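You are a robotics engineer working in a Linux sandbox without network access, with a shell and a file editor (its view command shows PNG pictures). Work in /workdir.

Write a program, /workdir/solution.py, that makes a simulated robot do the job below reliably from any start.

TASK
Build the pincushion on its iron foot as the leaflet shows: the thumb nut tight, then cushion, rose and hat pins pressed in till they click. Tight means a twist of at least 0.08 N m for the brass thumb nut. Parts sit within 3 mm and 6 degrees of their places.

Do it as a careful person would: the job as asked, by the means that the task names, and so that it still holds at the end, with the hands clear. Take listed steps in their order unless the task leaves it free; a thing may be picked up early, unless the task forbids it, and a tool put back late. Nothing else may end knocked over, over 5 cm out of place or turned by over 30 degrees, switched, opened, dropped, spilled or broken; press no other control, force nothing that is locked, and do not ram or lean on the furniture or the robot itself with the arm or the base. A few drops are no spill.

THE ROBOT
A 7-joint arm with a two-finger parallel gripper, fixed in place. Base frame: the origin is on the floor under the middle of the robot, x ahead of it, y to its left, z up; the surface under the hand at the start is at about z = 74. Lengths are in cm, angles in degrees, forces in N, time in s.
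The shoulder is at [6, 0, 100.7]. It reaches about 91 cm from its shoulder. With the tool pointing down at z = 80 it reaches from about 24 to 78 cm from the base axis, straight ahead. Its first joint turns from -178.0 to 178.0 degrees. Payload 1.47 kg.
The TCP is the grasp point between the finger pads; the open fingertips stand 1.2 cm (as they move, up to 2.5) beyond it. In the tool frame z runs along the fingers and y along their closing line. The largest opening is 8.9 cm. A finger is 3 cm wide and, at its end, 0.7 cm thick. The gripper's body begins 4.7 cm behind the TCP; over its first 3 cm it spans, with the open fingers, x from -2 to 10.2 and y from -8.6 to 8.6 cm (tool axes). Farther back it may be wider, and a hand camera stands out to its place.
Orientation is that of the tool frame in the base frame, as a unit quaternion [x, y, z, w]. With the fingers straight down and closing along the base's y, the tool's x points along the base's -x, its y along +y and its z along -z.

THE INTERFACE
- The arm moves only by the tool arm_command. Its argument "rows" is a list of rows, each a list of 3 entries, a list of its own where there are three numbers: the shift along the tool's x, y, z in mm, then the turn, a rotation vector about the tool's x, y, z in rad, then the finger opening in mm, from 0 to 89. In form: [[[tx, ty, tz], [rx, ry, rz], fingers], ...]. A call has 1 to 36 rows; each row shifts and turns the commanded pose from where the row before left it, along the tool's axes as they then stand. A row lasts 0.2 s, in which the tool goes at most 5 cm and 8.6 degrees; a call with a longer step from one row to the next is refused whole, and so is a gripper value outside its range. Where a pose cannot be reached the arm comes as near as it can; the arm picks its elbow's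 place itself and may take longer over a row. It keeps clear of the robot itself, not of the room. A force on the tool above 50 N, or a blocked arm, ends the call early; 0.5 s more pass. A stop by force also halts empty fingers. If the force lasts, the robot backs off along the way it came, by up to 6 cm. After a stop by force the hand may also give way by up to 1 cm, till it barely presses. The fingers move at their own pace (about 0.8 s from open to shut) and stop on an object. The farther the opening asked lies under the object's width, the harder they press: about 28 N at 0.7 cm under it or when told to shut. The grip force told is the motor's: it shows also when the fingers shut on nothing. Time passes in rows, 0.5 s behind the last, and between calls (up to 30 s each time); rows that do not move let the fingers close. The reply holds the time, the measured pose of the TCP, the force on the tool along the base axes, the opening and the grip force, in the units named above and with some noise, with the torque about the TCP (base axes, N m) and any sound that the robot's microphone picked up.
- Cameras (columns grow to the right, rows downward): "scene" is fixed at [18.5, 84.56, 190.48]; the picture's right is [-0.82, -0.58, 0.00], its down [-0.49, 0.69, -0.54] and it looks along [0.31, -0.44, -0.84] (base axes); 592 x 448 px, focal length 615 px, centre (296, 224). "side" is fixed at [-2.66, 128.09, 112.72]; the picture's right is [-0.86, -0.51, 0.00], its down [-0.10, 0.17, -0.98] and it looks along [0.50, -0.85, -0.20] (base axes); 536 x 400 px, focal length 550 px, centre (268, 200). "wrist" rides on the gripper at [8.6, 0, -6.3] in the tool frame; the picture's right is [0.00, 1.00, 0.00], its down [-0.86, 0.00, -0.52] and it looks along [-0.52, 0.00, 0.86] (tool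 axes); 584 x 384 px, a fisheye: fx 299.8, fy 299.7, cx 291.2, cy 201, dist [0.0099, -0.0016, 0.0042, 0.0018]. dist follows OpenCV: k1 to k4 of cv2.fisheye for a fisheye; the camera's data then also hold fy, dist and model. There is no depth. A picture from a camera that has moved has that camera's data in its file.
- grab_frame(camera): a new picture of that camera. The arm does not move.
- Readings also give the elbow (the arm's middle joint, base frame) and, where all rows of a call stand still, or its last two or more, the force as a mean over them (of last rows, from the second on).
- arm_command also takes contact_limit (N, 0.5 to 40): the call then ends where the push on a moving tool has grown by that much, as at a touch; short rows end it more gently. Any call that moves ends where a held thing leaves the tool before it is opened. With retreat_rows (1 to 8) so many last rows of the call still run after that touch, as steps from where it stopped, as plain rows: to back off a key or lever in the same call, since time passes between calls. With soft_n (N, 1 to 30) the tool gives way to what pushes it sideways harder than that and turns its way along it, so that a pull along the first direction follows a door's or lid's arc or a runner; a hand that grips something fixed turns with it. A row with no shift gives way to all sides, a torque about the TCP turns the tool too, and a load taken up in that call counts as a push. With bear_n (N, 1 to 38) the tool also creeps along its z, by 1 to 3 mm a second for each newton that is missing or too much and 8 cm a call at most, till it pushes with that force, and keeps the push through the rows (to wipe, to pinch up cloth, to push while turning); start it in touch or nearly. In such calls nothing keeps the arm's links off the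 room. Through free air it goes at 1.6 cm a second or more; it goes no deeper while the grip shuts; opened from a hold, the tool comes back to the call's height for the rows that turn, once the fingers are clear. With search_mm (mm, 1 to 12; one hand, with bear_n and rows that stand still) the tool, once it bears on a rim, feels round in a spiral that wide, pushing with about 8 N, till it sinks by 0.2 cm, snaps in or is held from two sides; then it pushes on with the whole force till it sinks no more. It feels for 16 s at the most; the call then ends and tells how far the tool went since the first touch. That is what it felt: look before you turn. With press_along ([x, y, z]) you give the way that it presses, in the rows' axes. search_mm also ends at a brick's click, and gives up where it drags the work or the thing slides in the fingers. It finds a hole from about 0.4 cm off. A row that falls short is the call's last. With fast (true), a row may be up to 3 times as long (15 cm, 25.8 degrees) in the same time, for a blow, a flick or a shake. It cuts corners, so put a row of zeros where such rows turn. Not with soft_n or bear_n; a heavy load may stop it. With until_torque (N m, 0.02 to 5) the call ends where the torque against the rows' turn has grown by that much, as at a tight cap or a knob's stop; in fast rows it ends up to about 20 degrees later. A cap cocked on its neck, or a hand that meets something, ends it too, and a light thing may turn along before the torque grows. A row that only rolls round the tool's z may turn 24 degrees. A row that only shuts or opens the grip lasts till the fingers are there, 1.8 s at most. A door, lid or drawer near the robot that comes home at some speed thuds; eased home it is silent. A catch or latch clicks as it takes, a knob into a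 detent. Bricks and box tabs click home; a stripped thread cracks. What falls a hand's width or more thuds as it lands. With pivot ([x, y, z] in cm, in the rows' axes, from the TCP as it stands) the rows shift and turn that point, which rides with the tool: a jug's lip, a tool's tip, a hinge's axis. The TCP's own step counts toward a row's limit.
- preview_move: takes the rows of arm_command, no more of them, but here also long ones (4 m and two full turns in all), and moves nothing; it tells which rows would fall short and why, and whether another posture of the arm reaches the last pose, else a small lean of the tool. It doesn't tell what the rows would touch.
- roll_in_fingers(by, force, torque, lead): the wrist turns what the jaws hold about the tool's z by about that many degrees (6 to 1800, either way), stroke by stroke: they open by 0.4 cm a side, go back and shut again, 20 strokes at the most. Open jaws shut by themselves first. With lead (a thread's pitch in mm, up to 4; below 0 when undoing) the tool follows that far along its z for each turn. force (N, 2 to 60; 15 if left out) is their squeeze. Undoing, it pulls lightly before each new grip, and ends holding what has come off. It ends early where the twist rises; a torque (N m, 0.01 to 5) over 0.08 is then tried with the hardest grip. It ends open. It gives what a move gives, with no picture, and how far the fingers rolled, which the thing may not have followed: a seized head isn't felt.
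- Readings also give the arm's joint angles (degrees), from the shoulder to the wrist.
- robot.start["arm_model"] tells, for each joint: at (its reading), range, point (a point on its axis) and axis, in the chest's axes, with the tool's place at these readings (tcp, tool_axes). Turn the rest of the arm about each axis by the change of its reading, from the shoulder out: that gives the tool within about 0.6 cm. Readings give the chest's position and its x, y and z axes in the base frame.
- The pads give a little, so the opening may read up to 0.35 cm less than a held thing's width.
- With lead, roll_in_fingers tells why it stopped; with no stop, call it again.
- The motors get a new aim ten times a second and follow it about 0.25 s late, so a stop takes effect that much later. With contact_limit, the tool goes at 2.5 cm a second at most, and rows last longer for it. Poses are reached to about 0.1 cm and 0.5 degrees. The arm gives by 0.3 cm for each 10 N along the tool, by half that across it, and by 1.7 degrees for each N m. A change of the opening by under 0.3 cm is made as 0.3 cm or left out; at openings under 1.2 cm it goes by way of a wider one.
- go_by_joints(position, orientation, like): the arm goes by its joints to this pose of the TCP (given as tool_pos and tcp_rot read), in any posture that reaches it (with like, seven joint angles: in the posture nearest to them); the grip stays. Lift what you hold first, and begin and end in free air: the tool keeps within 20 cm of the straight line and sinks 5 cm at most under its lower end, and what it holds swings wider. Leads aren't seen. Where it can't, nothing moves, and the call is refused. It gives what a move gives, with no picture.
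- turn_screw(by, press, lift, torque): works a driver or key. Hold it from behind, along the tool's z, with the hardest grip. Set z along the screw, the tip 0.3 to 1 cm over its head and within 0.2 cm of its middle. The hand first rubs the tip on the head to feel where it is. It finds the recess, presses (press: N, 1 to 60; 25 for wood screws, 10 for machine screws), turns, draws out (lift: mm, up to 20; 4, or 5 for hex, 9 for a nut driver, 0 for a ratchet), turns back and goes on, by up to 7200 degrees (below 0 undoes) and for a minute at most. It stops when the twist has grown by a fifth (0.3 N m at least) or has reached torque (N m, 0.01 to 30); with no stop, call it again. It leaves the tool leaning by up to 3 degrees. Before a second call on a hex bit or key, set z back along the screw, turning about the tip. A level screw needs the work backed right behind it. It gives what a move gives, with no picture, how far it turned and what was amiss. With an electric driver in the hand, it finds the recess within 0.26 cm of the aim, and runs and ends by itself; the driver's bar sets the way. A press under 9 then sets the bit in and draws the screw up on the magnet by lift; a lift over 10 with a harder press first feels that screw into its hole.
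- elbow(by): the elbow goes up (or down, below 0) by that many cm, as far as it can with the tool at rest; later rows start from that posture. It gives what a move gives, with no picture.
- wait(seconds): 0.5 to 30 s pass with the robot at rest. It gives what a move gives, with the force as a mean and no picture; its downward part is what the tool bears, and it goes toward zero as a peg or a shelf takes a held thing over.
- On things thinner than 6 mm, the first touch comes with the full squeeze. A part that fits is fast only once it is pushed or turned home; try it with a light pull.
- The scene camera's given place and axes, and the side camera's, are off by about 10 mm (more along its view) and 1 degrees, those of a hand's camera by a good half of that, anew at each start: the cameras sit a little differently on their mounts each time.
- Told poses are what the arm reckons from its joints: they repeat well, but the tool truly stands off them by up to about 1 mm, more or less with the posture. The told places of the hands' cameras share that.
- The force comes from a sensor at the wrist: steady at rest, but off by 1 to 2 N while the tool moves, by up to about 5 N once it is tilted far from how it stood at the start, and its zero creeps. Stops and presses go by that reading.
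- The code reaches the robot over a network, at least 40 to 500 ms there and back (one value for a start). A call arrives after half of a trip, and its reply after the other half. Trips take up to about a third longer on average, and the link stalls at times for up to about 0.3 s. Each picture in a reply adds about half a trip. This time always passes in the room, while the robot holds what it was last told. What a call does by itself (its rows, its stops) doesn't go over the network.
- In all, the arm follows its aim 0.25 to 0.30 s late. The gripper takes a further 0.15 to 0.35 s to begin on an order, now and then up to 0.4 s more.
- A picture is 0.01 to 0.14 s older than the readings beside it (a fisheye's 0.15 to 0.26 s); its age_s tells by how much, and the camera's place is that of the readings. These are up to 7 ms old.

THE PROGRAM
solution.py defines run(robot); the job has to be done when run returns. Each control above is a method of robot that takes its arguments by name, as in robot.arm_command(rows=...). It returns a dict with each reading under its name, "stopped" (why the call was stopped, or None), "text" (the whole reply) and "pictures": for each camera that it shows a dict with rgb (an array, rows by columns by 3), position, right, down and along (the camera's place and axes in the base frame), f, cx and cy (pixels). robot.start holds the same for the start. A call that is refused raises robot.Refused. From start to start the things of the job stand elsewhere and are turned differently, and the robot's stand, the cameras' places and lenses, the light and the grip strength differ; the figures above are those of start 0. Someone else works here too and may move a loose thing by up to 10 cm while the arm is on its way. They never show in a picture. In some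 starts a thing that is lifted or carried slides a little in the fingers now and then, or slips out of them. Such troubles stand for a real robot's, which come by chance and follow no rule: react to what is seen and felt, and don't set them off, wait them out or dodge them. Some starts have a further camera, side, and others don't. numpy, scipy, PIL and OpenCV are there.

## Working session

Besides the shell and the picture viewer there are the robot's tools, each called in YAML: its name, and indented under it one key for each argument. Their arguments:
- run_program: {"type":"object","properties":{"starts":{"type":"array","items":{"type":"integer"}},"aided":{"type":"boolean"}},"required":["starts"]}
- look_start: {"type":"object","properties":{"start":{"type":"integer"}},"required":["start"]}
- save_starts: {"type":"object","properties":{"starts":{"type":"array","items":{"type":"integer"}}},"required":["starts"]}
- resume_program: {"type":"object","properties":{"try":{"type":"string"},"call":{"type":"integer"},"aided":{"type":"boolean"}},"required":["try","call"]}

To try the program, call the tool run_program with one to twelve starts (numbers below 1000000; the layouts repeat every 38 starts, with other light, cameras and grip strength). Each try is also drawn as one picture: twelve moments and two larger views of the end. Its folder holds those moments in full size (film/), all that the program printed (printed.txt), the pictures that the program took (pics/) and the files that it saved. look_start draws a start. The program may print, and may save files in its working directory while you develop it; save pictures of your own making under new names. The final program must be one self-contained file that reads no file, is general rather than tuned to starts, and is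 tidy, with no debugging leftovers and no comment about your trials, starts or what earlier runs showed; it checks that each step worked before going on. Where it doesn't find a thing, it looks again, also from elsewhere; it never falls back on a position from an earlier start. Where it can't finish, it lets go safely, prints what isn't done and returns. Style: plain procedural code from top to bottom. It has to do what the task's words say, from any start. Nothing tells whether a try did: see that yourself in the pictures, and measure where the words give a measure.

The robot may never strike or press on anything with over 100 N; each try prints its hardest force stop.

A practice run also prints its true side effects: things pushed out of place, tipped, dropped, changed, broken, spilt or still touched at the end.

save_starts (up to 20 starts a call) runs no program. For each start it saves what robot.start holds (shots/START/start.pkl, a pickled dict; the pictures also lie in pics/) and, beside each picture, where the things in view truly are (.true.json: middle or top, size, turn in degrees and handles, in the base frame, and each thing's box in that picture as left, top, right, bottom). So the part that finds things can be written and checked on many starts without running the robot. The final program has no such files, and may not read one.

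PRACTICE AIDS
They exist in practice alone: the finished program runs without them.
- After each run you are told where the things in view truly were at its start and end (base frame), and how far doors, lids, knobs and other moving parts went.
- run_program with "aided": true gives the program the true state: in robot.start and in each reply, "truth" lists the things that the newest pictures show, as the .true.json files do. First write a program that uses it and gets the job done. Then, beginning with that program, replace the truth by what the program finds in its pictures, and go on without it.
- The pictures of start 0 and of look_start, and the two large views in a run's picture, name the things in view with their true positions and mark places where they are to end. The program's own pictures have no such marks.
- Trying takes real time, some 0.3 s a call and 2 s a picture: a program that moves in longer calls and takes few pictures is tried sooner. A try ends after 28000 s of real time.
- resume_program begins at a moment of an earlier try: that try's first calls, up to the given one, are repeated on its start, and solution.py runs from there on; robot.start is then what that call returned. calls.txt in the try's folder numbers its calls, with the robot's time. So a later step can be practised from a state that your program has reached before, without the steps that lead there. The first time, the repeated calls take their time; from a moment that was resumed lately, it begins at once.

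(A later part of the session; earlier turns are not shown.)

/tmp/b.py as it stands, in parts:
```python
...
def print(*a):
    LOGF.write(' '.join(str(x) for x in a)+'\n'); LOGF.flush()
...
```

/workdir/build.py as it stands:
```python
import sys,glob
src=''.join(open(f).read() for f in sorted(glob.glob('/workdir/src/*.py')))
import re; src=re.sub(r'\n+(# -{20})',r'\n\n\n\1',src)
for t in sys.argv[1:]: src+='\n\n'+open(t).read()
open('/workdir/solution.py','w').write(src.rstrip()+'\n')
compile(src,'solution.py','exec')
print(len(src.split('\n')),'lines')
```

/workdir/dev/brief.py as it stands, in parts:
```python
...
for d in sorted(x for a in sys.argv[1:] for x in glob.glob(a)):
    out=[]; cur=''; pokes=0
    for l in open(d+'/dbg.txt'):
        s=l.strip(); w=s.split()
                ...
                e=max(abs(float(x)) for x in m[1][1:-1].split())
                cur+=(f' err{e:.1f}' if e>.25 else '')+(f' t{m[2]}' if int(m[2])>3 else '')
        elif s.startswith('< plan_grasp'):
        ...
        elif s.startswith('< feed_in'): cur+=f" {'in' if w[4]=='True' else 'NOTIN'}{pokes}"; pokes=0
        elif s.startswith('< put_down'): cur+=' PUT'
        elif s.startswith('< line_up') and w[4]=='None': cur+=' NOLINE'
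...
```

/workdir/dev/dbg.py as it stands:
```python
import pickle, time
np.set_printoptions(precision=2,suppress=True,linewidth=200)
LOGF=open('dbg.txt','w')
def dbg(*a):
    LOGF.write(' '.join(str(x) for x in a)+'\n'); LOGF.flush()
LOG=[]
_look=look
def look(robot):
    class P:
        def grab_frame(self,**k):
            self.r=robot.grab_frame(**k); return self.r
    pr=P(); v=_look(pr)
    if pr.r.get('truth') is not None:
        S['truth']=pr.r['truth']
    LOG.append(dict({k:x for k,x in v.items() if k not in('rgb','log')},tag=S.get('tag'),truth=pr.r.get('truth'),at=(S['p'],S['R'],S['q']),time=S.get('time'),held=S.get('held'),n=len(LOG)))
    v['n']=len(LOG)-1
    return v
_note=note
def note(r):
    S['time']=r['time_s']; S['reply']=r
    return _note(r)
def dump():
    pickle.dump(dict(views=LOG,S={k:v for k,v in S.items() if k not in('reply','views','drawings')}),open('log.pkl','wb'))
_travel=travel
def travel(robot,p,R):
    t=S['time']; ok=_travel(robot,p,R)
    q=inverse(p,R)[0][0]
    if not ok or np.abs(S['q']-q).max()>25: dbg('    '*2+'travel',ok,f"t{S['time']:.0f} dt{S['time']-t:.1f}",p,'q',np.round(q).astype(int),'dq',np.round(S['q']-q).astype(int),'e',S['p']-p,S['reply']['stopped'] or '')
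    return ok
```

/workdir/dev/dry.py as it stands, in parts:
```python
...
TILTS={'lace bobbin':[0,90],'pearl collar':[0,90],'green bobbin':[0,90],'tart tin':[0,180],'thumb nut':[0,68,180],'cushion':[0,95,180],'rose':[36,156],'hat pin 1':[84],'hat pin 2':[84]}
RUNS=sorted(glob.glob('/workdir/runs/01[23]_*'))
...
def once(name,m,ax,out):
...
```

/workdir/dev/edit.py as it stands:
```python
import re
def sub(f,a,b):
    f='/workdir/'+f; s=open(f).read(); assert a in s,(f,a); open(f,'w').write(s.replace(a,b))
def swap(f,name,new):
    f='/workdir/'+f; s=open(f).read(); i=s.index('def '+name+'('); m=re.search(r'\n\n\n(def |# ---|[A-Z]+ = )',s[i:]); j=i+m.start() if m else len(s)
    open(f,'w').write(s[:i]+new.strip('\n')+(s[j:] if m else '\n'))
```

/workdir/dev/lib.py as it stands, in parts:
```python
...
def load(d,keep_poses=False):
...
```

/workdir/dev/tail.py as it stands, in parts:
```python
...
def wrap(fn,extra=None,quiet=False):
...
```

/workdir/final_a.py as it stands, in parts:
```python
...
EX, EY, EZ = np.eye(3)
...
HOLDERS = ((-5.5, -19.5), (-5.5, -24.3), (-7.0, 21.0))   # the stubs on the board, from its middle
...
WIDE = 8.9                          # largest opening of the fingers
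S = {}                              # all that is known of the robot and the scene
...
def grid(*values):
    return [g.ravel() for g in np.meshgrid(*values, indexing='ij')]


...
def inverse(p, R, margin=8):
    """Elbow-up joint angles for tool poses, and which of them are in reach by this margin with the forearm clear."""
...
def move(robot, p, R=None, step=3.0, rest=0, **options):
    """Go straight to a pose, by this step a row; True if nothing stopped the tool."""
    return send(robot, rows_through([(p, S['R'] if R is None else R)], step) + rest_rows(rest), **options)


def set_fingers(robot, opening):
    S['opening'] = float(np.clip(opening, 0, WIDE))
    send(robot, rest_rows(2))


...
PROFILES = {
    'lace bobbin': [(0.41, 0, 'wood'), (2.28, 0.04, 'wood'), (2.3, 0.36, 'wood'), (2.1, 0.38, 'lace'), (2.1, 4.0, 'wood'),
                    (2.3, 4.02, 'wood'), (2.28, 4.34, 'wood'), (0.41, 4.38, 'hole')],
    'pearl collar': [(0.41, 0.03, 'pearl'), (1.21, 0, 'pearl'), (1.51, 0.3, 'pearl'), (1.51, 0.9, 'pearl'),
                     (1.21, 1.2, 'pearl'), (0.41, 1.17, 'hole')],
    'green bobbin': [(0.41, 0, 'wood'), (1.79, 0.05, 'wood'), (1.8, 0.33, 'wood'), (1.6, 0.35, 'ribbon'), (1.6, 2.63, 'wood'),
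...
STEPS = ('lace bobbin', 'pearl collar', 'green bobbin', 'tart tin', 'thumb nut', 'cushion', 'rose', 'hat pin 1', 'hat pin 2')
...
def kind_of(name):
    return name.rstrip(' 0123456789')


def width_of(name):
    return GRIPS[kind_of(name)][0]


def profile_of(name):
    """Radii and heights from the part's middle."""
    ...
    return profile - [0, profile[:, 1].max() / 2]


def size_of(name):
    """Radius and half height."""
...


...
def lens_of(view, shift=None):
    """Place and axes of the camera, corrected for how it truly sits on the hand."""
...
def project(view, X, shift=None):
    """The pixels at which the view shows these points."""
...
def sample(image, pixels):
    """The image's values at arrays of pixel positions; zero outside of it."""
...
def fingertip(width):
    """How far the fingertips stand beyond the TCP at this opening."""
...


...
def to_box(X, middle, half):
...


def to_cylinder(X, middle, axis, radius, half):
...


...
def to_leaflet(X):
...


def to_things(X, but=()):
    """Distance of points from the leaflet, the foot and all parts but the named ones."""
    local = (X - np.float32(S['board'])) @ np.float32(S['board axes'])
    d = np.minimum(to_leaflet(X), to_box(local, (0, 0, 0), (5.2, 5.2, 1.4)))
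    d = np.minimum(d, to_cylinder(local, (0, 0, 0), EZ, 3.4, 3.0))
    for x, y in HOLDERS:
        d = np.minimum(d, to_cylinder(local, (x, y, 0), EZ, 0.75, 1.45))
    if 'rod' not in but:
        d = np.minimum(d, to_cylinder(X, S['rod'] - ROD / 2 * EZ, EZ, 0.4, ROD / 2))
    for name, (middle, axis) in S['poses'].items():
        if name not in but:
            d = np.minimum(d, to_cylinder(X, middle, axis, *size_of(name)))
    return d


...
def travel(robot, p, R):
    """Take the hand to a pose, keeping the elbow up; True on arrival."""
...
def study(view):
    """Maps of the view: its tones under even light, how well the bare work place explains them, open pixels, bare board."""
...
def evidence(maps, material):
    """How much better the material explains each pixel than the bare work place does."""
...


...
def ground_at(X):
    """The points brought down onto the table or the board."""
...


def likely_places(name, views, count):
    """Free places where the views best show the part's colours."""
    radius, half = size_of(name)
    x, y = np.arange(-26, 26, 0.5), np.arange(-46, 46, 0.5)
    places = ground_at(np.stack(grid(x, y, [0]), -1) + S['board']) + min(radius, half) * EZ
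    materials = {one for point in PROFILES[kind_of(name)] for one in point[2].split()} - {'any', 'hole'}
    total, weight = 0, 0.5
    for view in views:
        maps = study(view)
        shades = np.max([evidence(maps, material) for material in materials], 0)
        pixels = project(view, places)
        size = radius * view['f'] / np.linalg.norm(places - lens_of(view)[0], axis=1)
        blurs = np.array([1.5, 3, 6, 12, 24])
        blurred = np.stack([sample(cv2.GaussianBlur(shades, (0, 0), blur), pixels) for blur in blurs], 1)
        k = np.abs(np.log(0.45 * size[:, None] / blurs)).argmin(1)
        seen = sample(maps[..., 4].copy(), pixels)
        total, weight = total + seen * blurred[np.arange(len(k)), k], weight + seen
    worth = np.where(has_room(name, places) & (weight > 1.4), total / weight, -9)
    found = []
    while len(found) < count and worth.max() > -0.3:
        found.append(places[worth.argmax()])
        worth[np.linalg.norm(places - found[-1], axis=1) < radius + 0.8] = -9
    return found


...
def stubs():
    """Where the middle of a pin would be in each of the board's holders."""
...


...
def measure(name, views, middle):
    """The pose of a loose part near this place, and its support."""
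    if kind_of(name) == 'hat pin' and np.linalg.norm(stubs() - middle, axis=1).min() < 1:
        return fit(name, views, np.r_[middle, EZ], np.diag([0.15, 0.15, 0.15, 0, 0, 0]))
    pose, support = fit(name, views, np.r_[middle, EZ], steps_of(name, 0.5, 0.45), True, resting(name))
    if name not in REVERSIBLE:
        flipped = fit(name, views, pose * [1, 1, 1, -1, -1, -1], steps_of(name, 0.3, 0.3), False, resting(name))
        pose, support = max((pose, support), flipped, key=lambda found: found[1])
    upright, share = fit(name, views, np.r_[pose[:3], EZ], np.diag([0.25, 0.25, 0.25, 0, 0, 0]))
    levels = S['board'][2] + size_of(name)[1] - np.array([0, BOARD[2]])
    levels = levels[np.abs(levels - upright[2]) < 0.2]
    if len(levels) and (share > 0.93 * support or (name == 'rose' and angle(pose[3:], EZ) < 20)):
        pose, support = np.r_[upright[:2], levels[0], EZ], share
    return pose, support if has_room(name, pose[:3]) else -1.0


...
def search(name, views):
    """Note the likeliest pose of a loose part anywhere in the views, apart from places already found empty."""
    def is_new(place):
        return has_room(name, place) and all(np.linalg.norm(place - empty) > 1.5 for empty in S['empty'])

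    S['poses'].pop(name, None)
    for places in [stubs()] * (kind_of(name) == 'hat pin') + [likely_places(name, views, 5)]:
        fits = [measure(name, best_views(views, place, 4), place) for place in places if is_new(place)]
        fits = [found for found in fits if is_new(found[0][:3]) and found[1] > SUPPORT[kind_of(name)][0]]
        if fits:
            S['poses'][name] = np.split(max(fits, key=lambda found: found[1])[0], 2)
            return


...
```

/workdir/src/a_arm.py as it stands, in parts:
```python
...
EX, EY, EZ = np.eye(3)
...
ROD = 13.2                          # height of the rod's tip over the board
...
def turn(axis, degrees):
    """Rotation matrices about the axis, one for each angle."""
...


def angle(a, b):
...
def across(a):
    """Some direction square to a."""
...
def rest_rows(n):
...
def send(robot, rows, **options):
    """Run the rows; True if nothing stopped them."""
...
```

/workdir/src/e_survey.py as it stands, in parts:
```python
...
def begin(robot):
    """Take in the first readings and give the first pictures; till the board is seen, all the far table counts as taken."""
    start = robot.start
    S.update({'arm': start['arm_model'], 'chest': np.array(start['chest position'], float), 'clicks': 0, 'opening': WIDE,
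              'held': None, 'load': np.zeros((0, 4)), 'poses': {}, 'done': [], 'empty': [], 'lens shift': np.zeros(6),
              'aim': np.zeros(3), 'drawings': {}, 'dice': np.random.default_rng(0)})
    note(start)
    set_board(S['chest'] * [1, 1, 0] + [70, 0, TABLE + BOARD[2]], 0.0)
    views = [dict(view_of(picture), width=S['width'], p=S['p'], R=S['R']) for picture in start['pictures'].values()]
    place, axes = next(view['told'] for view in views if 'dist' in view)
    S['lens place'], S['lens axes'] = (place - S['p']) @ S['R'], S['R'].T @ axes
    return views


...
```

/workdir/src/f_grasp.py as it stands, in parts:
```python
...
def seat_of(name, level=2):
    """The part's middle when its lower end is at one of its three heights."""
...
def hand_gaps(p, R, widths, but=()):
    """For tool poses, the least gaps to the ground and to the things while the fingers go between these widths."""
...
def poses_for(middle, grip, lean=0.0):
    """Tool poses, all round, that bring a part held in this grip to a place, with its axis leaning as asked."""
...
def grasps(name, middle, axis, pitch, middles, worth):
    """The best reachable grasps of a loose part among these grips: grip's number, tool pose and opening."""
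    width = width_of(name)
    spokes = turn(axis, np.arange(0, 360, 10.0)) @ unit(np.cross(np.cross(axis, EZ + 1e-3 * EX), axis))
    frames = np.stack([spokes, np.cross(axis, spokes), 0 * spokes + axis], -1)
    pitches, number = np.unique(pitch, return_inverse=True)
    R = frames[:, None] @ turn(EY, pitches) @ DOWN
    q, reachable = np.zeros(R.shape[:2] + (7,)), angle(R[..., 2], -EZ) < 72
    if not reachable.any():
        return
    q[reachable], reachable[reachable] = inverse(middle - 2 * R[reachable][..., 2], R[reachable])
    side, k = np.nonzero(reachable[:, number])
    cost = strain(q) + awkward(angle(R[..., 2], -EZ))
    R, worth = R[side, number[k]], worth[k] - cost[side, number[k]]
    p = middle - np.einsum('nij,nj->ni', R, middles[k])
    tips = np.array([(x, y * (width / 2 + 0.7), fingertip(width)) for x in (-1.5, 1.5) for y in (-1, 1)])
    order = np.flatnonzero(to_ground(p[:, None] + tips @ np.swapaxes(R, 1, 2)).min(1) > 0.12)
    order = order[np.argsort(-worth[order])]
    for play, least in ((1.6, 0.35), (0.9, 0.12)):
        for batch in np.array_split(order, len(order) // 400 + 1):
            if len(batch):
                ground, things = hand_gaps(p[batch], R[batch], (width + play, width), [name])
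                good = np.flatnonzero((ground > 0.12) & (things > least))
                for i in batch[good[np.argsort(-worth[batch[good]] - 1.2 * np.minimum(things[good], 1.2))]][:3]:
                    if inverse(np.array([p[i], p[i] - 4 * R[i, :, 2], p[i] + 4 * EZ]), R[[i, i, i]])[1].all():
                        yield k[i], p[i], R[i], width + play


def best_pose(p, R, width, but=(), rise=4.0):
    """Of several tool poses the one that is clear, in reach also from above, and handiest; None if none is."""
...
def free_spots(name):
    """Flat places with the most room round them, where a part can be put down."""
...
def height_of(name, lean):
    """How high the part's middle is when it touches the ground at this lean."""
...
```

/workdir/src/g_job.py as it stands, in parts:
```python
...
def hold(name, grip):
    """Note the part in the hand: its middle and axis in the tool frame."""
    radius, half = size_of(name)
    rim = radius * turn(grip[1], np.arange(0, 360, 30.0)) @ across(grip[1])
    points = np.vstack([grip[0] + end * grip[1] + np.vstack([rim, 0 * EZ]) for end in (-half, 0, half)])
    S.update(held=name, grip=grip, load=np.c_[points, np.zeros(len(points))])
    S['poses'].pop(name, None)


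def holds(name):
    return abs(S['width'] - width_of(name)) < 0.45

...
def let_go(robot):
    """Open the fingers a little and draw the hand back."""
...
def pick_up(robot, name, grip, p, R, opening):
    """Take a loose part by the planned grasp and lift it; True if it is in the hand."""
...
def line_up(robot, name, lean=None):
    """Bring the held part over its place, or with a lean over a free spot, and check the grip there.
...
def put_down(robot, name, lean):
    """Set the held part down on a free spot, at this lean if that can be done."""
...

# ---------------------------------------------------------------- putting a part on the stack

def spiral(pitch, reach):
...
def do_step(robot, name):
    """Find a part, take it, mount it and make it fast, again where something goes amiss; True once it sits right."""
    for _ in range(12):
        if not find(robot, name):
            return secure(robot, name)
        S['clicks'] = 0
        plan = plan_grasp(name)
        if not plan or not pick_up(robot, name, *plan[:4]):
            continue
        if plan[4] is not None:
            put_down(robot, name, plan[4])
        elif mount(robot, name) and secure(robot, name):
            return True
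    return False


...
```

```bash
cd /workdir && cp -r src src_a && cat > /tmp/e1.py <<'EOF'
exec(open('/workdir/dev/edit.py').read())
sub('src/c_room.py', """    d = np.minimum(to_leaflet(X), to_box(local, (0, 0, 0), (5.2, 5.2, 1.4)))
    d = np.minimum(d, to_cylinder(local, (0, 0, 0), EZ, 3.4, 3.0))
    for x, y in HOLDERS:
        d = np.minimum(d, to_cylinder(local, (x, y, 0), EZ, 0.75, 1.45))
""", """    d = np.minimum(to_box(local, (0, 0, 0), (4.25, 4.25, 1.8)), to_box(np.abs(local), (3.8, 3.8, 0), (1.3, 1.3, 0.9)))
    d = np.minimum(d, to_leaflet(X))
    for x, y, radius, height in [(0, 0, 3.55, 2.4), (0, 0, 2.9, 3.0)] + [stub + (0.75, 1.45) for stub in HOLDERS]:
        d = np.minimum(d, to_cylinder(local, (x, y, 0), EZ, radius, height))
""")
swap('src/d_locate.py','likely_places','''
def ground_places(name):
    """Where the middle of a part may be when it lies on the board or on the table round it."""
    spots = np.stack(grid(np.arange(-26, 26, 0.5), np.arange(-46, 46, 0.5), [0]), -1) + S['board']
    return ground_at(spots) + size_of(name).min() * EZ


def perches(name):
    """Where the middle of a part may be when it has come to rest on the foot or on the stack."""
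    spots = np.stack(grid(np.arange(-6, 6.1, 0.5), np.arange(-6, 6.1, 0.5), np.arange(1.5, 19, 0.4)), -1) + S['board']
    return spots[to_things(spots - (size_of(name).min() + 0.2) * EZ, [name]) < 0.2]


def likely_places(name, views, places, count):
    """Those free ones of these places where the views best show the part's colours."""
    radius = size_of(name)[0]
    materials = {one for point in PROFILES[kind_of(name)] for one in point[2].split()} - {'any', 'hole'}
    total, weight = 0, 0.5
    for view in views:
        maps = study(view)
        shades = np.max([evidence(maps, material) for material in materials], 0)
        pixels = project(view, places)
        size = radius * view['f'] / np.linalg.norm(places - lens_of(view)[0], axis=1)
        blurs = np.array([1.5, 3, 6, 12, 24])
        blurred = np.stack([sample(cv2.GaussianBlur(shades, (0, 0), blur), pixels) for blur in blurs], 1)
        k = np.abs(np.log(0.45 * size[:, None] / blurs)).argmin(1)
        seen = sample(maps[..., 4].copy(), pixels)
        total, weight = total + seen * blurred[np.arange(len(k)), k], weight + seen
    worth = np.where(has_room(name, places) & (weight > 1.4), total / weight, -9)
    found = []
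    while len(found) < count and worth.max() > -0.3:
        found.append(places[worth.argmax()])
        worth[np.linalg.norm(places - found[-1], axis=1) < radius + 0.8] = -9
    return found
''')
swap('src/d_locate.py','has_room','''
def has_room(name, places, share=0.5):
    """Whether this share of the part's size is free round the places; the nut may lie inside the mounted tin."""
    hollow = ['tart tin'] * (name == 'thumb nut' and 'tart tin' in S['done'])
    return to_things(places, [name] + hollow) > share * size_of(name).min()
''')
sub('src/d_locate.py',"""    return pose, support if has_room(name, pose[:3]) else -1.0
""","""    core = pose[:3] + np.outer([-0.6, 0, 0.6], size_of(name)[1] * pose[3:])
    return pose, support if has_room(name, core, np.array([-0.1, 0.5, -0.1])).all() else -1.0
""")
sub('src/d_locate.py',"""    for places in [stubs()] * (kind_of(name) == 'hat pin') + [likely_places(name, views, 5)]:
""","""    likely = likely_places(name, views, ground_places(name), 5)
    if name in S['handled']:
        likely += likely_places(name, views, perches(name), 3)
    for places in [stubs()] * (kind_of(name) == 'hat pin') + [likely]:
""")
sub('src/e_survey.py',"""'done': [], 'empty': [], 'lens shift': np.zeros(6),
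              'aim': np.zeros(3), 'drawings'""","""'done': [], 'handled': set(), 'empty': [],
              'lens shift': np.zeros(6), 'aim': np.zeros(3), 'drawings'""")
sub('src/g_job.py',"""    S['poses'].pop(name, None)


def holds""","""    S['poses'].pop(name, None)
    S['handled'].add(name)


def holds""")
sub('src/f_grasp.py',"""                    if inverse(np.array([p[i], p[i] - 4 * R[i, :, 2], p[i] + 4 * EZ]), R[[i, i, i]])[1].all():
                        yield k[i], p[i], R[i], width + play
""","""                    way = p[i] + np.array([0 * EZ, -2 * R[i, :, 2], -4 * R[i, :, 2], 2 * EZ, 4 * EZ]), R[[i] * 5]
                    if inverse(*way)[1].all() and hand_gaps(*way, (width + play,), [name])[1].min() > 0:
                        yield k[i], p[i], R[i], width + play
""")
sub('src/g_job.py',"""# ---------------------------------------------------------------- putting a part on the stack
""",'''def fish_out(robot, name):
    """Pinch a part that has no room for a proper grasp from above, as low as can be, and set it down in the open."""
    middle, axis = S['poses'][name]
    span = min(2 * np.linalg.norm(size_of(name)), WIDE - 0.8)
    for height, aside in zip(*grid(np.arange(-0.6, 1, 0.15), [0, -0.9, 0.9])):
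        p, R = poses_for(middle + height * EZ, (aside * EX + fingertip(2.0) * EZ, -EZ))
        clear = np.minimum(*hand_gaps(p, R, np.linspace(span + 0.8, 1, 7), [name])) > 0.1
        pose = best_pose(p[clear], R[clear], span, [name])
        if pose:
            break
    set_fingers(robot, span + 0.8)
    if not pose or not travel(robot, pose[0] + 4 * EZ, pose[1]):
        return
    p, R = pose
    move(robot, p, R, step=0.2, rest=2, contact_limit=2)
    set_fingers(robot, 0)
    hold(name, ((middle - p) @ R, axis @ R))
    if move(robot, p + 4 * EZ, R, step=0.2, rest=2, contact_limit=6) and S['width'] > 0.2:
        over = best_pose(*poses_for(free_spots(name)[0] + (span / 2 + 2) * EZ, (S['grip'][0], -EZ)), span)
        if over and travel(robot, *over):
            move(robot, over[0] - (span / 2 + 2) * EZ, over[1], step=0.15, contact_limit=2)
    let_go(robot)


# ---------------------------------------------------------------- putting a part on the stack
''')
sub('src/g_job.py',"""        if not plan or not pick_up(robot, name, *plan[:4]):
            continue
        if plan[4] is not None:
            put_down(robot, name, plan[4])
""","""        if not plan:
            fish_out(robot, name)
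        elif not pick_up(robot, name, *plan[:4]):
            continue
        elif plan[4] is not None:
            put_down(robot, name, plan[4])
""")
EOF
python3 /tmp/e1.py && python3 build.py && cp final_a.py solution.py && grep -n "fish_out" -B3 -A3 src/g_job.py | head -60; cat dev/dry.py; sed -n 1,5p runs/023_start110/calls.txt; ls runs/023_start110
```

```text
1556 lines
115-    let_go(robot)
116-
117-
118:def fish_out(robot, name):
119-    """Pinch a part that has no room for a proper grasp from above, as low as can be, and set it down in the open."""
120-    middle, axis = S['poses'][name]
121-    span = min(2 * np.linalg.norm(size_of(name)), WIDE - 0.8)
--
348-        S['clicks'] = 0
349-        plan = plan_grasp(name)
350-        if not plan:
351:            fish_out(robot, name)
352-        elif not pick_up(robot, name, *plan[:4]):
353-            continue
354-        elif plan[4] is not None:
exec(open('/workdir/dev/lib.py').read())
import time
from multiprocessing import Pool
cv2.setNumThreads(1)
TILTS={'lace bobbin':[0,90],'pearl collar':[0,90],'green bobbin':[0,90],'tart tin':[0,180],'thumb nut':[0,68,180],'cushion':[0,95,180],'rose':[36,156],'hat pin 1':[84],'hat pin 2':[84]}
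RUNS=sorted(glob.glob('/workdir/runs/01[23]_*'))
def put(p,R): S['p'],S['R'],S['q']=p,R,inverse(p,R)[0][0]
def go(p,R,out,tag):
    if not inverse(p,R)[1][0]: out.append('UNREACH-'+tag)
    elif route(p,R) is None:
        put(*waiting_pose()); out.append(('REGROUP-' if route(p,R) else 'NOWAY-')+tag)
    put(p,R)
def job(a):
    seed,name,tilt=a; rng=np.random.default_rng(seed); d=RUNS[seed%len(RUNS)]
    S.clear(); S.update(pickle.load(open(d+'/log.pkl','rb'))['S']); S.update(dice=rng,empty=[],eyelets=EY,held=None,load=np.zeros((0,4)),width=WIDE,opening=WIDE,rod=S['board']+ROD*EZ)
    S['poses']=pickle.load(open(d+'/stock.pkl','rb')); S['done']=list(STEPS[:STEPS.index(name)])
    for n in S['done']: S['poses'][n]=(seat_of(n),EZ)
    del S['poses'][name]
    while True:
        m=ground_at(S['board']+rng.uniform([-20,-32,0],[14,32,0]))+height_of(name,tilt)*EZ
        ax=turn(EZ,rng.uniform(0,360))@turn(EY,float(tilt))@EZ
        if to_things(m[None])[0]>np.linalg.norm(size_of(name))+.3 and abs(gap_under(name,np.r_[m,ax][None])[0])<.05 and np.linalg.norm(m[:2])<81: break
    out=[]
    for _ in range(3):
        pose=once(name,m,ax,out)
        if name!='rose' or out[-1] not in('L90','L105','L115'): break
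        ax=pose[1]@S['grip'][1]; side=unit(ax*[1,1,0]); m=ground_at(pose[0]+pose[1]@S['grip'][0]+2*side)+height_of(name,156)*EZ
        ax=turn(EZ,rng.normal(0,15))@(side*np.sin(np.radians(156))+EZ*np.cos(np.radians(156))); S.update(held=None,load=np.zeros((0,4)),width=WIDE,opening=WIDE)
    return '+'.join(out)
def once(name,m,ax,out):
    S['poses'][name]=(m,ax); put(*waiting_pose()); pose=None
    vp=viewpoints(m,[14,17,20,24,29],[35,50,65,80],4)
    if len(vp)<3: out.append(f'VIEWS{len(vp)}')
    for p,R in vp: go(p,R,out,'view')
    pl=plan_grasp(name)
    if not pl: out.append(f'NOPLAN{(m-S["board"])[:2].round()} r{np.linalg.norm(m[:2]):.0f} gap{to_things(m[None],[name])[0]:.1f}')
    else:
        g,p,R,o,lean=pl; S['width']=S['opening']=o; go(p-4*R[:,2],R,out,'pick'); put(p+4*EZ,R); hold(name,g); S['width']=width_of(name); S['opening']=S['width']-1.35
        rim,rel,_=SEATS[kind_of(name)]
        pose=mounting_pose(name,g) if lean is None else put_down_pose(name,g,lean)
        if not pose: out.append('NOPOSE')
        else: go(pose[0]+(rim-rel+1.8 if lean is None else 3)*EZ,pose[1],out,'carry')
        out.append('ok' if lean is None else f'L{abs(lean)}')
    return pose
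if __name__=='__main__':
    N=int(sys.argv[1]); only=sys.argv[2:] 
    with Pool(2) as P:
        for name in TILTS:
            if only and name not in only: continue
            for tilt in TILTS[name]:
                t0=time.time(); print(name,tilt,*P.map(job,[(1000*STEPS.index(name)+tilt*31+k,name,tilt) for k in range(N)]),f'({time.time()-t0:.0f}s)',flush=True)
1 5.8 s go_by_joints
2 6.8 s arm_command
3 9.4 s arm_command
4 9.5 s grab_frame
5 14.5 s arm_command
calls.txt
film
film.png
pics
printed.txt
solution.py
```

```bash
cd /workdir && cat > dev/dry2.py <<'EOF'
exec(open('/workdir/dev/dry.py').read().split("if __name__")[0])
def fish_pose(name):
    middle, axis = S['poses'][name]
    span = min(2 * np.linalg.norm(size_of(name)), WIDE - 0.8)
    for height, aside in zip(*grid(np.arange(-0.6, 1, 0.15), [0, -0.9, 0.9])):
        p, R = poses_for(middle + height * EZ, (aside * EX + fingertip(2.0) * EZ, -EZ))
        clear = np.minimum(*hand_gaps(p, R, np.linspace(span + 0.8, 1, 7), [name])) > 0.1
        pose = best_pose(p[clear], R[clear], span, [name])
        if pose: return f'fish{height:.1f}/{aside:.0f}/{angle(pose[1][:,1],axis):.0f}'
    return 'NOFISH'
def job2(a):
    seed,name,tilt,where=a; rng=np.random.default_rng(seed); d=RUNS[seed%len(RUNS)]
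    S.clear(); S.update(pickle.load(open(d+'/log.pkl','rb'))['S']); S.update(dice=rng,empty=[],eyelets=EY,held=None,load=np.zeros((0,4)),width=WIDE,opening=WIDE,rod=S['board']+ROD*EZ,handled=set())
    S['poses']=pickle.load(open(d+'/stock.pkl','rb')); S['done']=list(STEPS[:STEPS.index(name)])
    for n in S['done']: S['poses'][n]=(seat_of(n),EZ)
    del S['poses'][name]
    out_dir=turn(EZ,rng.uniform(0,360))@EX
    ax=turn(EZ,rng.uniform(0,360))@turn(EY,float(tilt))@EZ
    def surf(m):
        c=profile_of(name); sp=turn(ax,np.arange(0,360,15.))@across(ax)
        return (m+c[:,0,None,None]*sp+c[:,1,None,None]*ax).reshape(-1,3)
    if where=='foot':
        for r in np.arange(12,3,-.05):
            m=S['board']+r*out_dir+height_of(name,tilt)*EZ
            if to_things(surf(m),list(S['poses'])).min()<0.02: break
        for n in list(S['poses']):
            if n not in S['done'] and np.linalg.norm(S['poses'][n][0]-m)<5: del S['poses'][n]
    elif where=='tin':
        m=S['board']+1.5*out_dir+(11.9+height_of(name,tilt))*EZ
    else:
        m=S['board']+rng.uniform(0,1.5)*out_dir+(15.7+height_of(name,tilt))*EZ
    out=[]; once(name,m,ax,out)
    if any(o.startswith('NOPLAN') for o in out): out=[o for o in out if not o.startswith('NOPLAN')]+[fish_pose(name)]
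    return '+'.join(out)
if __name__=='__main__':
    N=int(sys.argv[1])
    cases=[('thumb nut',t,'tin') for t in (0,80,160)]+[('rose',t,'top') for t in (36,156)]+[('hat pin 1',84,'top')]+[(n,t,'foot') for n in TILTS if n!='hat pin 2' for t in TILTS[n]]
    with Pool(2) as P:
        for name,tilt,where in cases:
            t0=time.time(); print(name,tilt,where,*P.map(job2,[(1000*STEPS.index(name)+tilt*31+k,name,tilt,where) for k in range(N)]),f'({time.time()-t0:.0f}s)',flush=True)
EOF
OMP_NUM_THREADS=1 OPENBLAS_NUM_THREADS=1 timeout 570 python3 dev/dry2.py 6
```

```text
thumb nut 0 tin ok ok ok ok ok ok (16s)
thumb nut 80 tin fish-0.1/-1/151 fish-0.1/-1/69 fish-0.1/-1/167 fish-0.1/-1/128 fish-0.1/-1/77 fish-0.1/-1/121 (114s)
thumb nut 160 tin fish-0.3/-1/76 fish-0.3/-1/74 fish-0.3/-1/108 fish-0.3/-1/92 fish-0.3/-1/88 fish-0.3/-1/86 (75s)
rose 36 top ok ok ok ok ok ok (4s)
rose 156 top L70 L38 L70 L38 L90 L70 (8s)
hat pin 1 84 top fish0.9/0/168 fish0.9/0/27 ok ok fish0.9/0/25 fish0.9/0/173 (50s)
lace bobbin 0 foot ok ok ok ok ok ok (3s)
lace bobbin 90 foot ok ok ok ok ok ok (3s)
pearl collar 0 foot fish0.2/1/90 ok ok ok ok ok (6s)
pearl collar 90 foot ok ok ok ok ok fish0.5/0/110 (7s)
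green bobbin 0 foot ok ok ok ok ok ok (2s)
green bobbin 90 foot ok ok ok ok ok ok (3s)
tart tin 0 foot ok ok ok ok ok ok (3s)
tart tin 180 foot L90 L105 L90 L115 L90 L105 (3s)
thumb nut 0 foot ok ok ok ok ok NOFISH (46s)
thumb nut 68 foot fish0.5/1/33 NOFISH ok fish-0.1/1/151 ok fish-0.1/1/45 (12s)
thumb nut 180 foot L90 L105 NOFISH L105 NOFISH L105 (7s)
cushion 0 foot ok ok ok ok ok ok (3s)
cushion 95 foot ok ok ok L70 ok ok (4s)
cushion 180 foot L90 L90 L70 REGROUP-carry+L90 L70 L70 (5s)
rose 36 foot NOFISH NOFISH NOFISH NOFISH NOFISH NOFISH (13s)
rose 156 foot NOFISH L70 L70 NOFISH NOFISH NOFISH (6s)
hat pin 1 84 foot ok fish-0.3/0/41 NOFISH REGROUP-carry+ok NOFISH NOFISH (4s)
```

```bash
cd /workdir && cat > /tmp/e2.py <<'EOF'
exec(open('/workdir/dev/edit.py').read())
open('/workdir/src/f_grasp.py','a').write('''

def span_of(name):
    """The widest that the part can be between the fingers."""
    return min(2 * np.linalg.norm(size_of(name)), WIDE - 0.8)


def pinch_pose(name):
    """A tool pose at which the fingers shut on a hemmed-in part anyhow, as deep as there is room; None if there is none."""
    widths = np.linspace(span_of(name) + 0.8, 1, 7)
    for depth, pitch, aside in zip(*grid(np.arange(0.9, -0.8, -0.15), [0.0, 15, 30, 45], [0, -0.9, 0.9])):
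        p, R = poses_for(S['poses'][name][0], (aside * EX + (fingertip(2.0) - depth) * EZ, turn(EY, -pitch) @ -EZ))
        clear = np.min([hand_gaps(place, R, widths, [name]) for place in (p, p - 4 * R[:, :, 2])], (0, 1)) > 0.1
        pose = best_pose(p[clear], R[clear], span_of(name), [name])
        if pose:
            return pose
    return None
''')
swap('src/g_job.py','fish_out','''
def fish_out(robot, name):
    """Pinch a part that has no room for a proper grasp, and set it down in the open."""
    (middle, axis), span, pose = S['poses'][name], span_of(name), pinch_pose(name)
    set_fingers(robot, span + 0.8)
    if not pose or not travel(robot, pose[0] - 4 * pose[1][:, 2], pose[1]):
        return
    p, R = pose
    move(robot, p, R, step=0.2, rest=2, contact_limit=2)
    set_fingers(robot, 0)
    hold(name, ((middle - p) @ R, axis @ R))
    if move(robot, p - 4 * R[:, 2], R, step=0.2, rest=2, contact_limit=6) and S['width'] > 0.2:
        over = best_pose(*poses_for(free_spots(name)[0] + (span / 2 + 2) * EZ, (S['grip'][0], EZ @ R)), span)
        if over and travel(robot, *over):
            move(robot, over[0] - (span / 2 + 2) * EZ, over[1], step=0.15, contact_limit=2)
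    let_go(robot)
''')
EOF
python3 /tmp/e2.py && python3 - <<'EOF'
s=open('/workdir/dev/dry2.py').read()
i=s.index('def fish_pose'); j=s.index('def job2')
s=s[:i]+'''def fish_pose(name):
    m,axis=S['poses'][name]; pose=pinch_pose(name)
    if not pose: return 'NOFISH'
    p,R=pose; g=(m-p)@R
    return f'fish{fingertip(2)-g[2]:.1f}/{g[0]:.0f}/p{angle(R[:,2],-EZ):.0f}/{angle(R[:,1],axis):.0f}'
'''+s[j:]
s=s.replace("    with Pool(2)","    if sys.argv[2:]: cases=[c for c in cases if c[0] in sys.argv[2:] and c[2]=='foot']\n    with Pool(2)")
open('/workdir/dev/dry2.py','w').write(s)
EOF
OMP_NUM_THREADS=1 OPENBLAS_NUM_THREADS=1 timeout 570 python3 dev/dry2.py 8 rose 'thumb nut' 'hat pin 1' 'pearl collar'
```

```text
pearl collar 0 foot fish-0.1/1/p0/90 ok ok ok ok ok ok ok (9s)
pearl collar 90 foot ok ok ok ok ok fish0.4/-0/p45/125 ok ok (9s)
thumb nut 0 foot ok ok ok ok ok NOFISH fish-0.3/-0/p45/90 ok (62s)
thumb nut 68 foot fish0.7/-1/p45/24 fish-0.6/1/p30/57 ok fish0.6/-1/p45/151 ok fish0.7/-1/p45/33 ok ok (17s)
thumb nut 180 foot L90 L105 fish-0.3/-0/p45/90 L105 fish-0.1/-1/p45/90 L105 fish-0.0/-1/p45/90 NOFISH (17s)
rose 36 foot fish0.6/-1/p45/54 fish0.6/-1/p45/117 fish-0.3/-0/p45/67 fish-0.3/-0/p45/124 fish0.1/-1/p45/121 fish-0.3/-0/p45/96 fish-0.3/-0/p45/54 fish-0.3/-0/p45/55 (28s)
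rose 156 foot fish-0.3/-0/p45/108 L70 L70 fish-0.6/-0/p15/114 fish0.6/-1/p45/114 NOFISH fish-0.3/-0/p45/74 fish0.6/-1/p45/69 (15s)
hat pin 1 84 foot ok fish0.3/-0/p0/41 fish-0.1/-1/p45/166 REGROUP-carry+ok fish-0.1/-1/p45/65 NOFISH ok fish-0.1/-1/p45/41 (13s)
```

```bash
cd /workdir && cat > dev/drop.py <<'EOF'

CHANCE=dict(zip(STEPS,(0.25,0.45,0.25,0.35,0.8,0.45,0.9,0.6,0.6)))
_feed_in=feed_in
def feed_in(robot,name,rim,R):
    rng=S.setdefault('droprng',np.random.default_rng(int(abs(S['board'][0]*1e4+S['board'][1]*1e3))))
    seen=S.setdefault('dropseen',set())
    if name not in seen:
        seen.add(name)
        if rng.random()<CHANCE[name]:
            r=rng.uniform(0.7,1.8) if rng.random()<0.55 else rng.uniform(1.8,5)
            off=r*turn(EZ,rng.uniform(0,360))@EX+rng.uniform(0,1.5)*EZ
            if name.startswith('hat'): off=off+2.0*EZ
            move(robot,S['p']+off*EZ,R,step=0.5); move(robot,S['p']+off*[1,1,0],R,step=0.5,rest=2,contact_limit=3)
            dbg('      TESTDROP',name,off)
            set_fingers(robot,S['width']+1.2); send(robot,rest_rows(8)); S['opening']=max(width_of(name)-1.35,0.3)
            move(robot,S['p']+5*EZ,R,step=1,rest=3)
            S['opening']=S['width']=width_of(name)+1.2
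            S['dropped']=True
            return False
    return _feed_in(robot,name,rim,R)
wrap('fish_out',state); wrap('pinch_pose',None,True)
EOF
python3 - <<'EOF'
s=open('/workdir/dev/drop.py').read()
s=s.replace("send(robot,rest_rows(8)); S['opening']=max(width_of(name)-1.35,0.3)\n","send(robot,rest_rows(8))\n").replace("            S['opening']=S['width']=width_of(name)+1.2\n            S['dropped']=True\n","")
open('/workdir/dev/drop.py','w').write(s)
s=open('/workdir/dev/brief.py').read()
s=s.replace("        elif s.startswith('< put_down')","        elif s.startswith('TESTDROP'): cur+=' DROP'\n        elif s.startswith('< fish_out'): cur+=' FISH'\n        elif s.startswith('< pinch_pose') and w[4]=='None': cur+=' NOPINCH'\n        elif s.startswith('< put_down')")
s=s.replace("cur+=(f' err{e:.1f}'","t=re.search(r'true \\[(.*?)\\]',s); t=[float(x) for x in t[1].split(',')]\n                cur+=(f' at({t[0]-B[0]:.0f},{t[1]-B[1]:.0f},{t[2]-75.1:.0f})' if ' SURVEY' in cur else '')\n                cur+=(f' err{e:.1f}'")
s=s.replace("    out=[]; cur=''; pokes=0","    out=[]; cur=''; pokes=0\n    import pickle; B=pickle.load(open(d+'/log.pkl','rb'))['S']['board']")
open('/workdir/dev/brief.py','w').write(s)
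EOF
cat dev/drop.py; python3 dev/brief.py 'runs/021_start1*' | head -20; python3 build.py dev/dbg.py dev/tail.py dev/drop.py
```

```text
CHANCE=dict(zip(STEPS,(0.25,0.45,0.25,0.35,0.8,0.45,0.9,0.6,0.6)))
_feed_in=feed_in
def feed_in(robot,name,rim,R):
    rng=S.setdefault('droprng',np.random.default_rng(int(abs(S['board'][0]*1e4+S['board'][1]*1e3))))
    seen=S.setdefault('dropseen',set())
    if name not in seen:
        seen.add(name)
        if rng.random()<CHANCE[name]:
            r=rng.uniform(0.7,1.8) if rng.random()<0.55 else rng.uniform(1.8,5)
            off=r*turn(EZ,rng.uniform(0,360))@EX+rng.uniform(0,1.5)*EZ
            if name.startswith('hat'): off=off+2.0*EZ
            move(robot,S['p']+off*EZ,R,step=0.5); move(robot,S['p']+off*[1,1,0],R,step=0.5,rest=2,contact_limit=3)
            dbg('      TESTDROP',name,off)
            set_fingers(robot,S['width']+1.2); send(robot,rest_rows(8))
            move(robot,S['p']+5*EZ,R,step=1,rest=3)
            return False
    return _feed_in(robot,name,rim,R)
wrap('fish_out',state); wrap('pinch_pose',None,True)
runs/021_start14 The pincushion is built. t 1160 
  lace bobb@20: pick g in9 g seen
  pearl col@71: pick g in7 g seen
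  thumb nut@192: pick g0.36 g in5 g seen take tight seen
  hat pin 1@383: pick g in6 g click seen
runs/021_start17 The pincushion is built. t 1125 
  cushion@249: t19 pick g in2 g seen take seen click seen
runs/021_start19 The pincushion is built. t 1188 
  lace bobb@20: pick g in6 g seen
  thumb nut@200: pick g in2 g seen take NOTTIGHT seen take tight seen
1682 lines
```

```bash
cd /workdir && cat > dev/drop.py <<'EOF'

CHANCE=dict(zip(STEPS,(0.25,0.45,0.25,0.35,0.8,0.45,0.9,0.6,0.6)))
_mount=mount
def mount(robot,name):
    rng=S.setdefault('droprng',np.random.default_rng(int(abs(S['board'][0]*1e4+S['board'][1]*1e3))))
    seen=S.setdefault('dropseen',set())
    if name not in seen:
        seen.add(name)
        if rng.random()<CHANCE[name] and line_up(robot,name):
            r=rng.uniform(0.7,1.8) if rng.random()<0.55 else rng.uniform(1.8,5)
            off=r*turn(EZ,rng.uniform(0,360))@EX+rng.uniform(-1,1)*EZ
            if name.startswith('hat'): off=off+2.0*EZ
            move(robot,S['p']+off*EZ,step=0.5); move(robot,S['p']+off*[1,1,0],step=0.5,rest=2,contact_limit=3)
            dbg('      TESTDROP',name,off)
            set_fingers(robot,S['width']+1.2); send(robot,rest_rows(8))
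            let_go(robot)
            return True
    return _mount(robot,name)
wrap('fish_out',state); wrap('pinch_pose',None,True)
EOF
python3 build.py dev/dbg.py dev/tail.py dev/drop.py
```

```text
1682 lines
```

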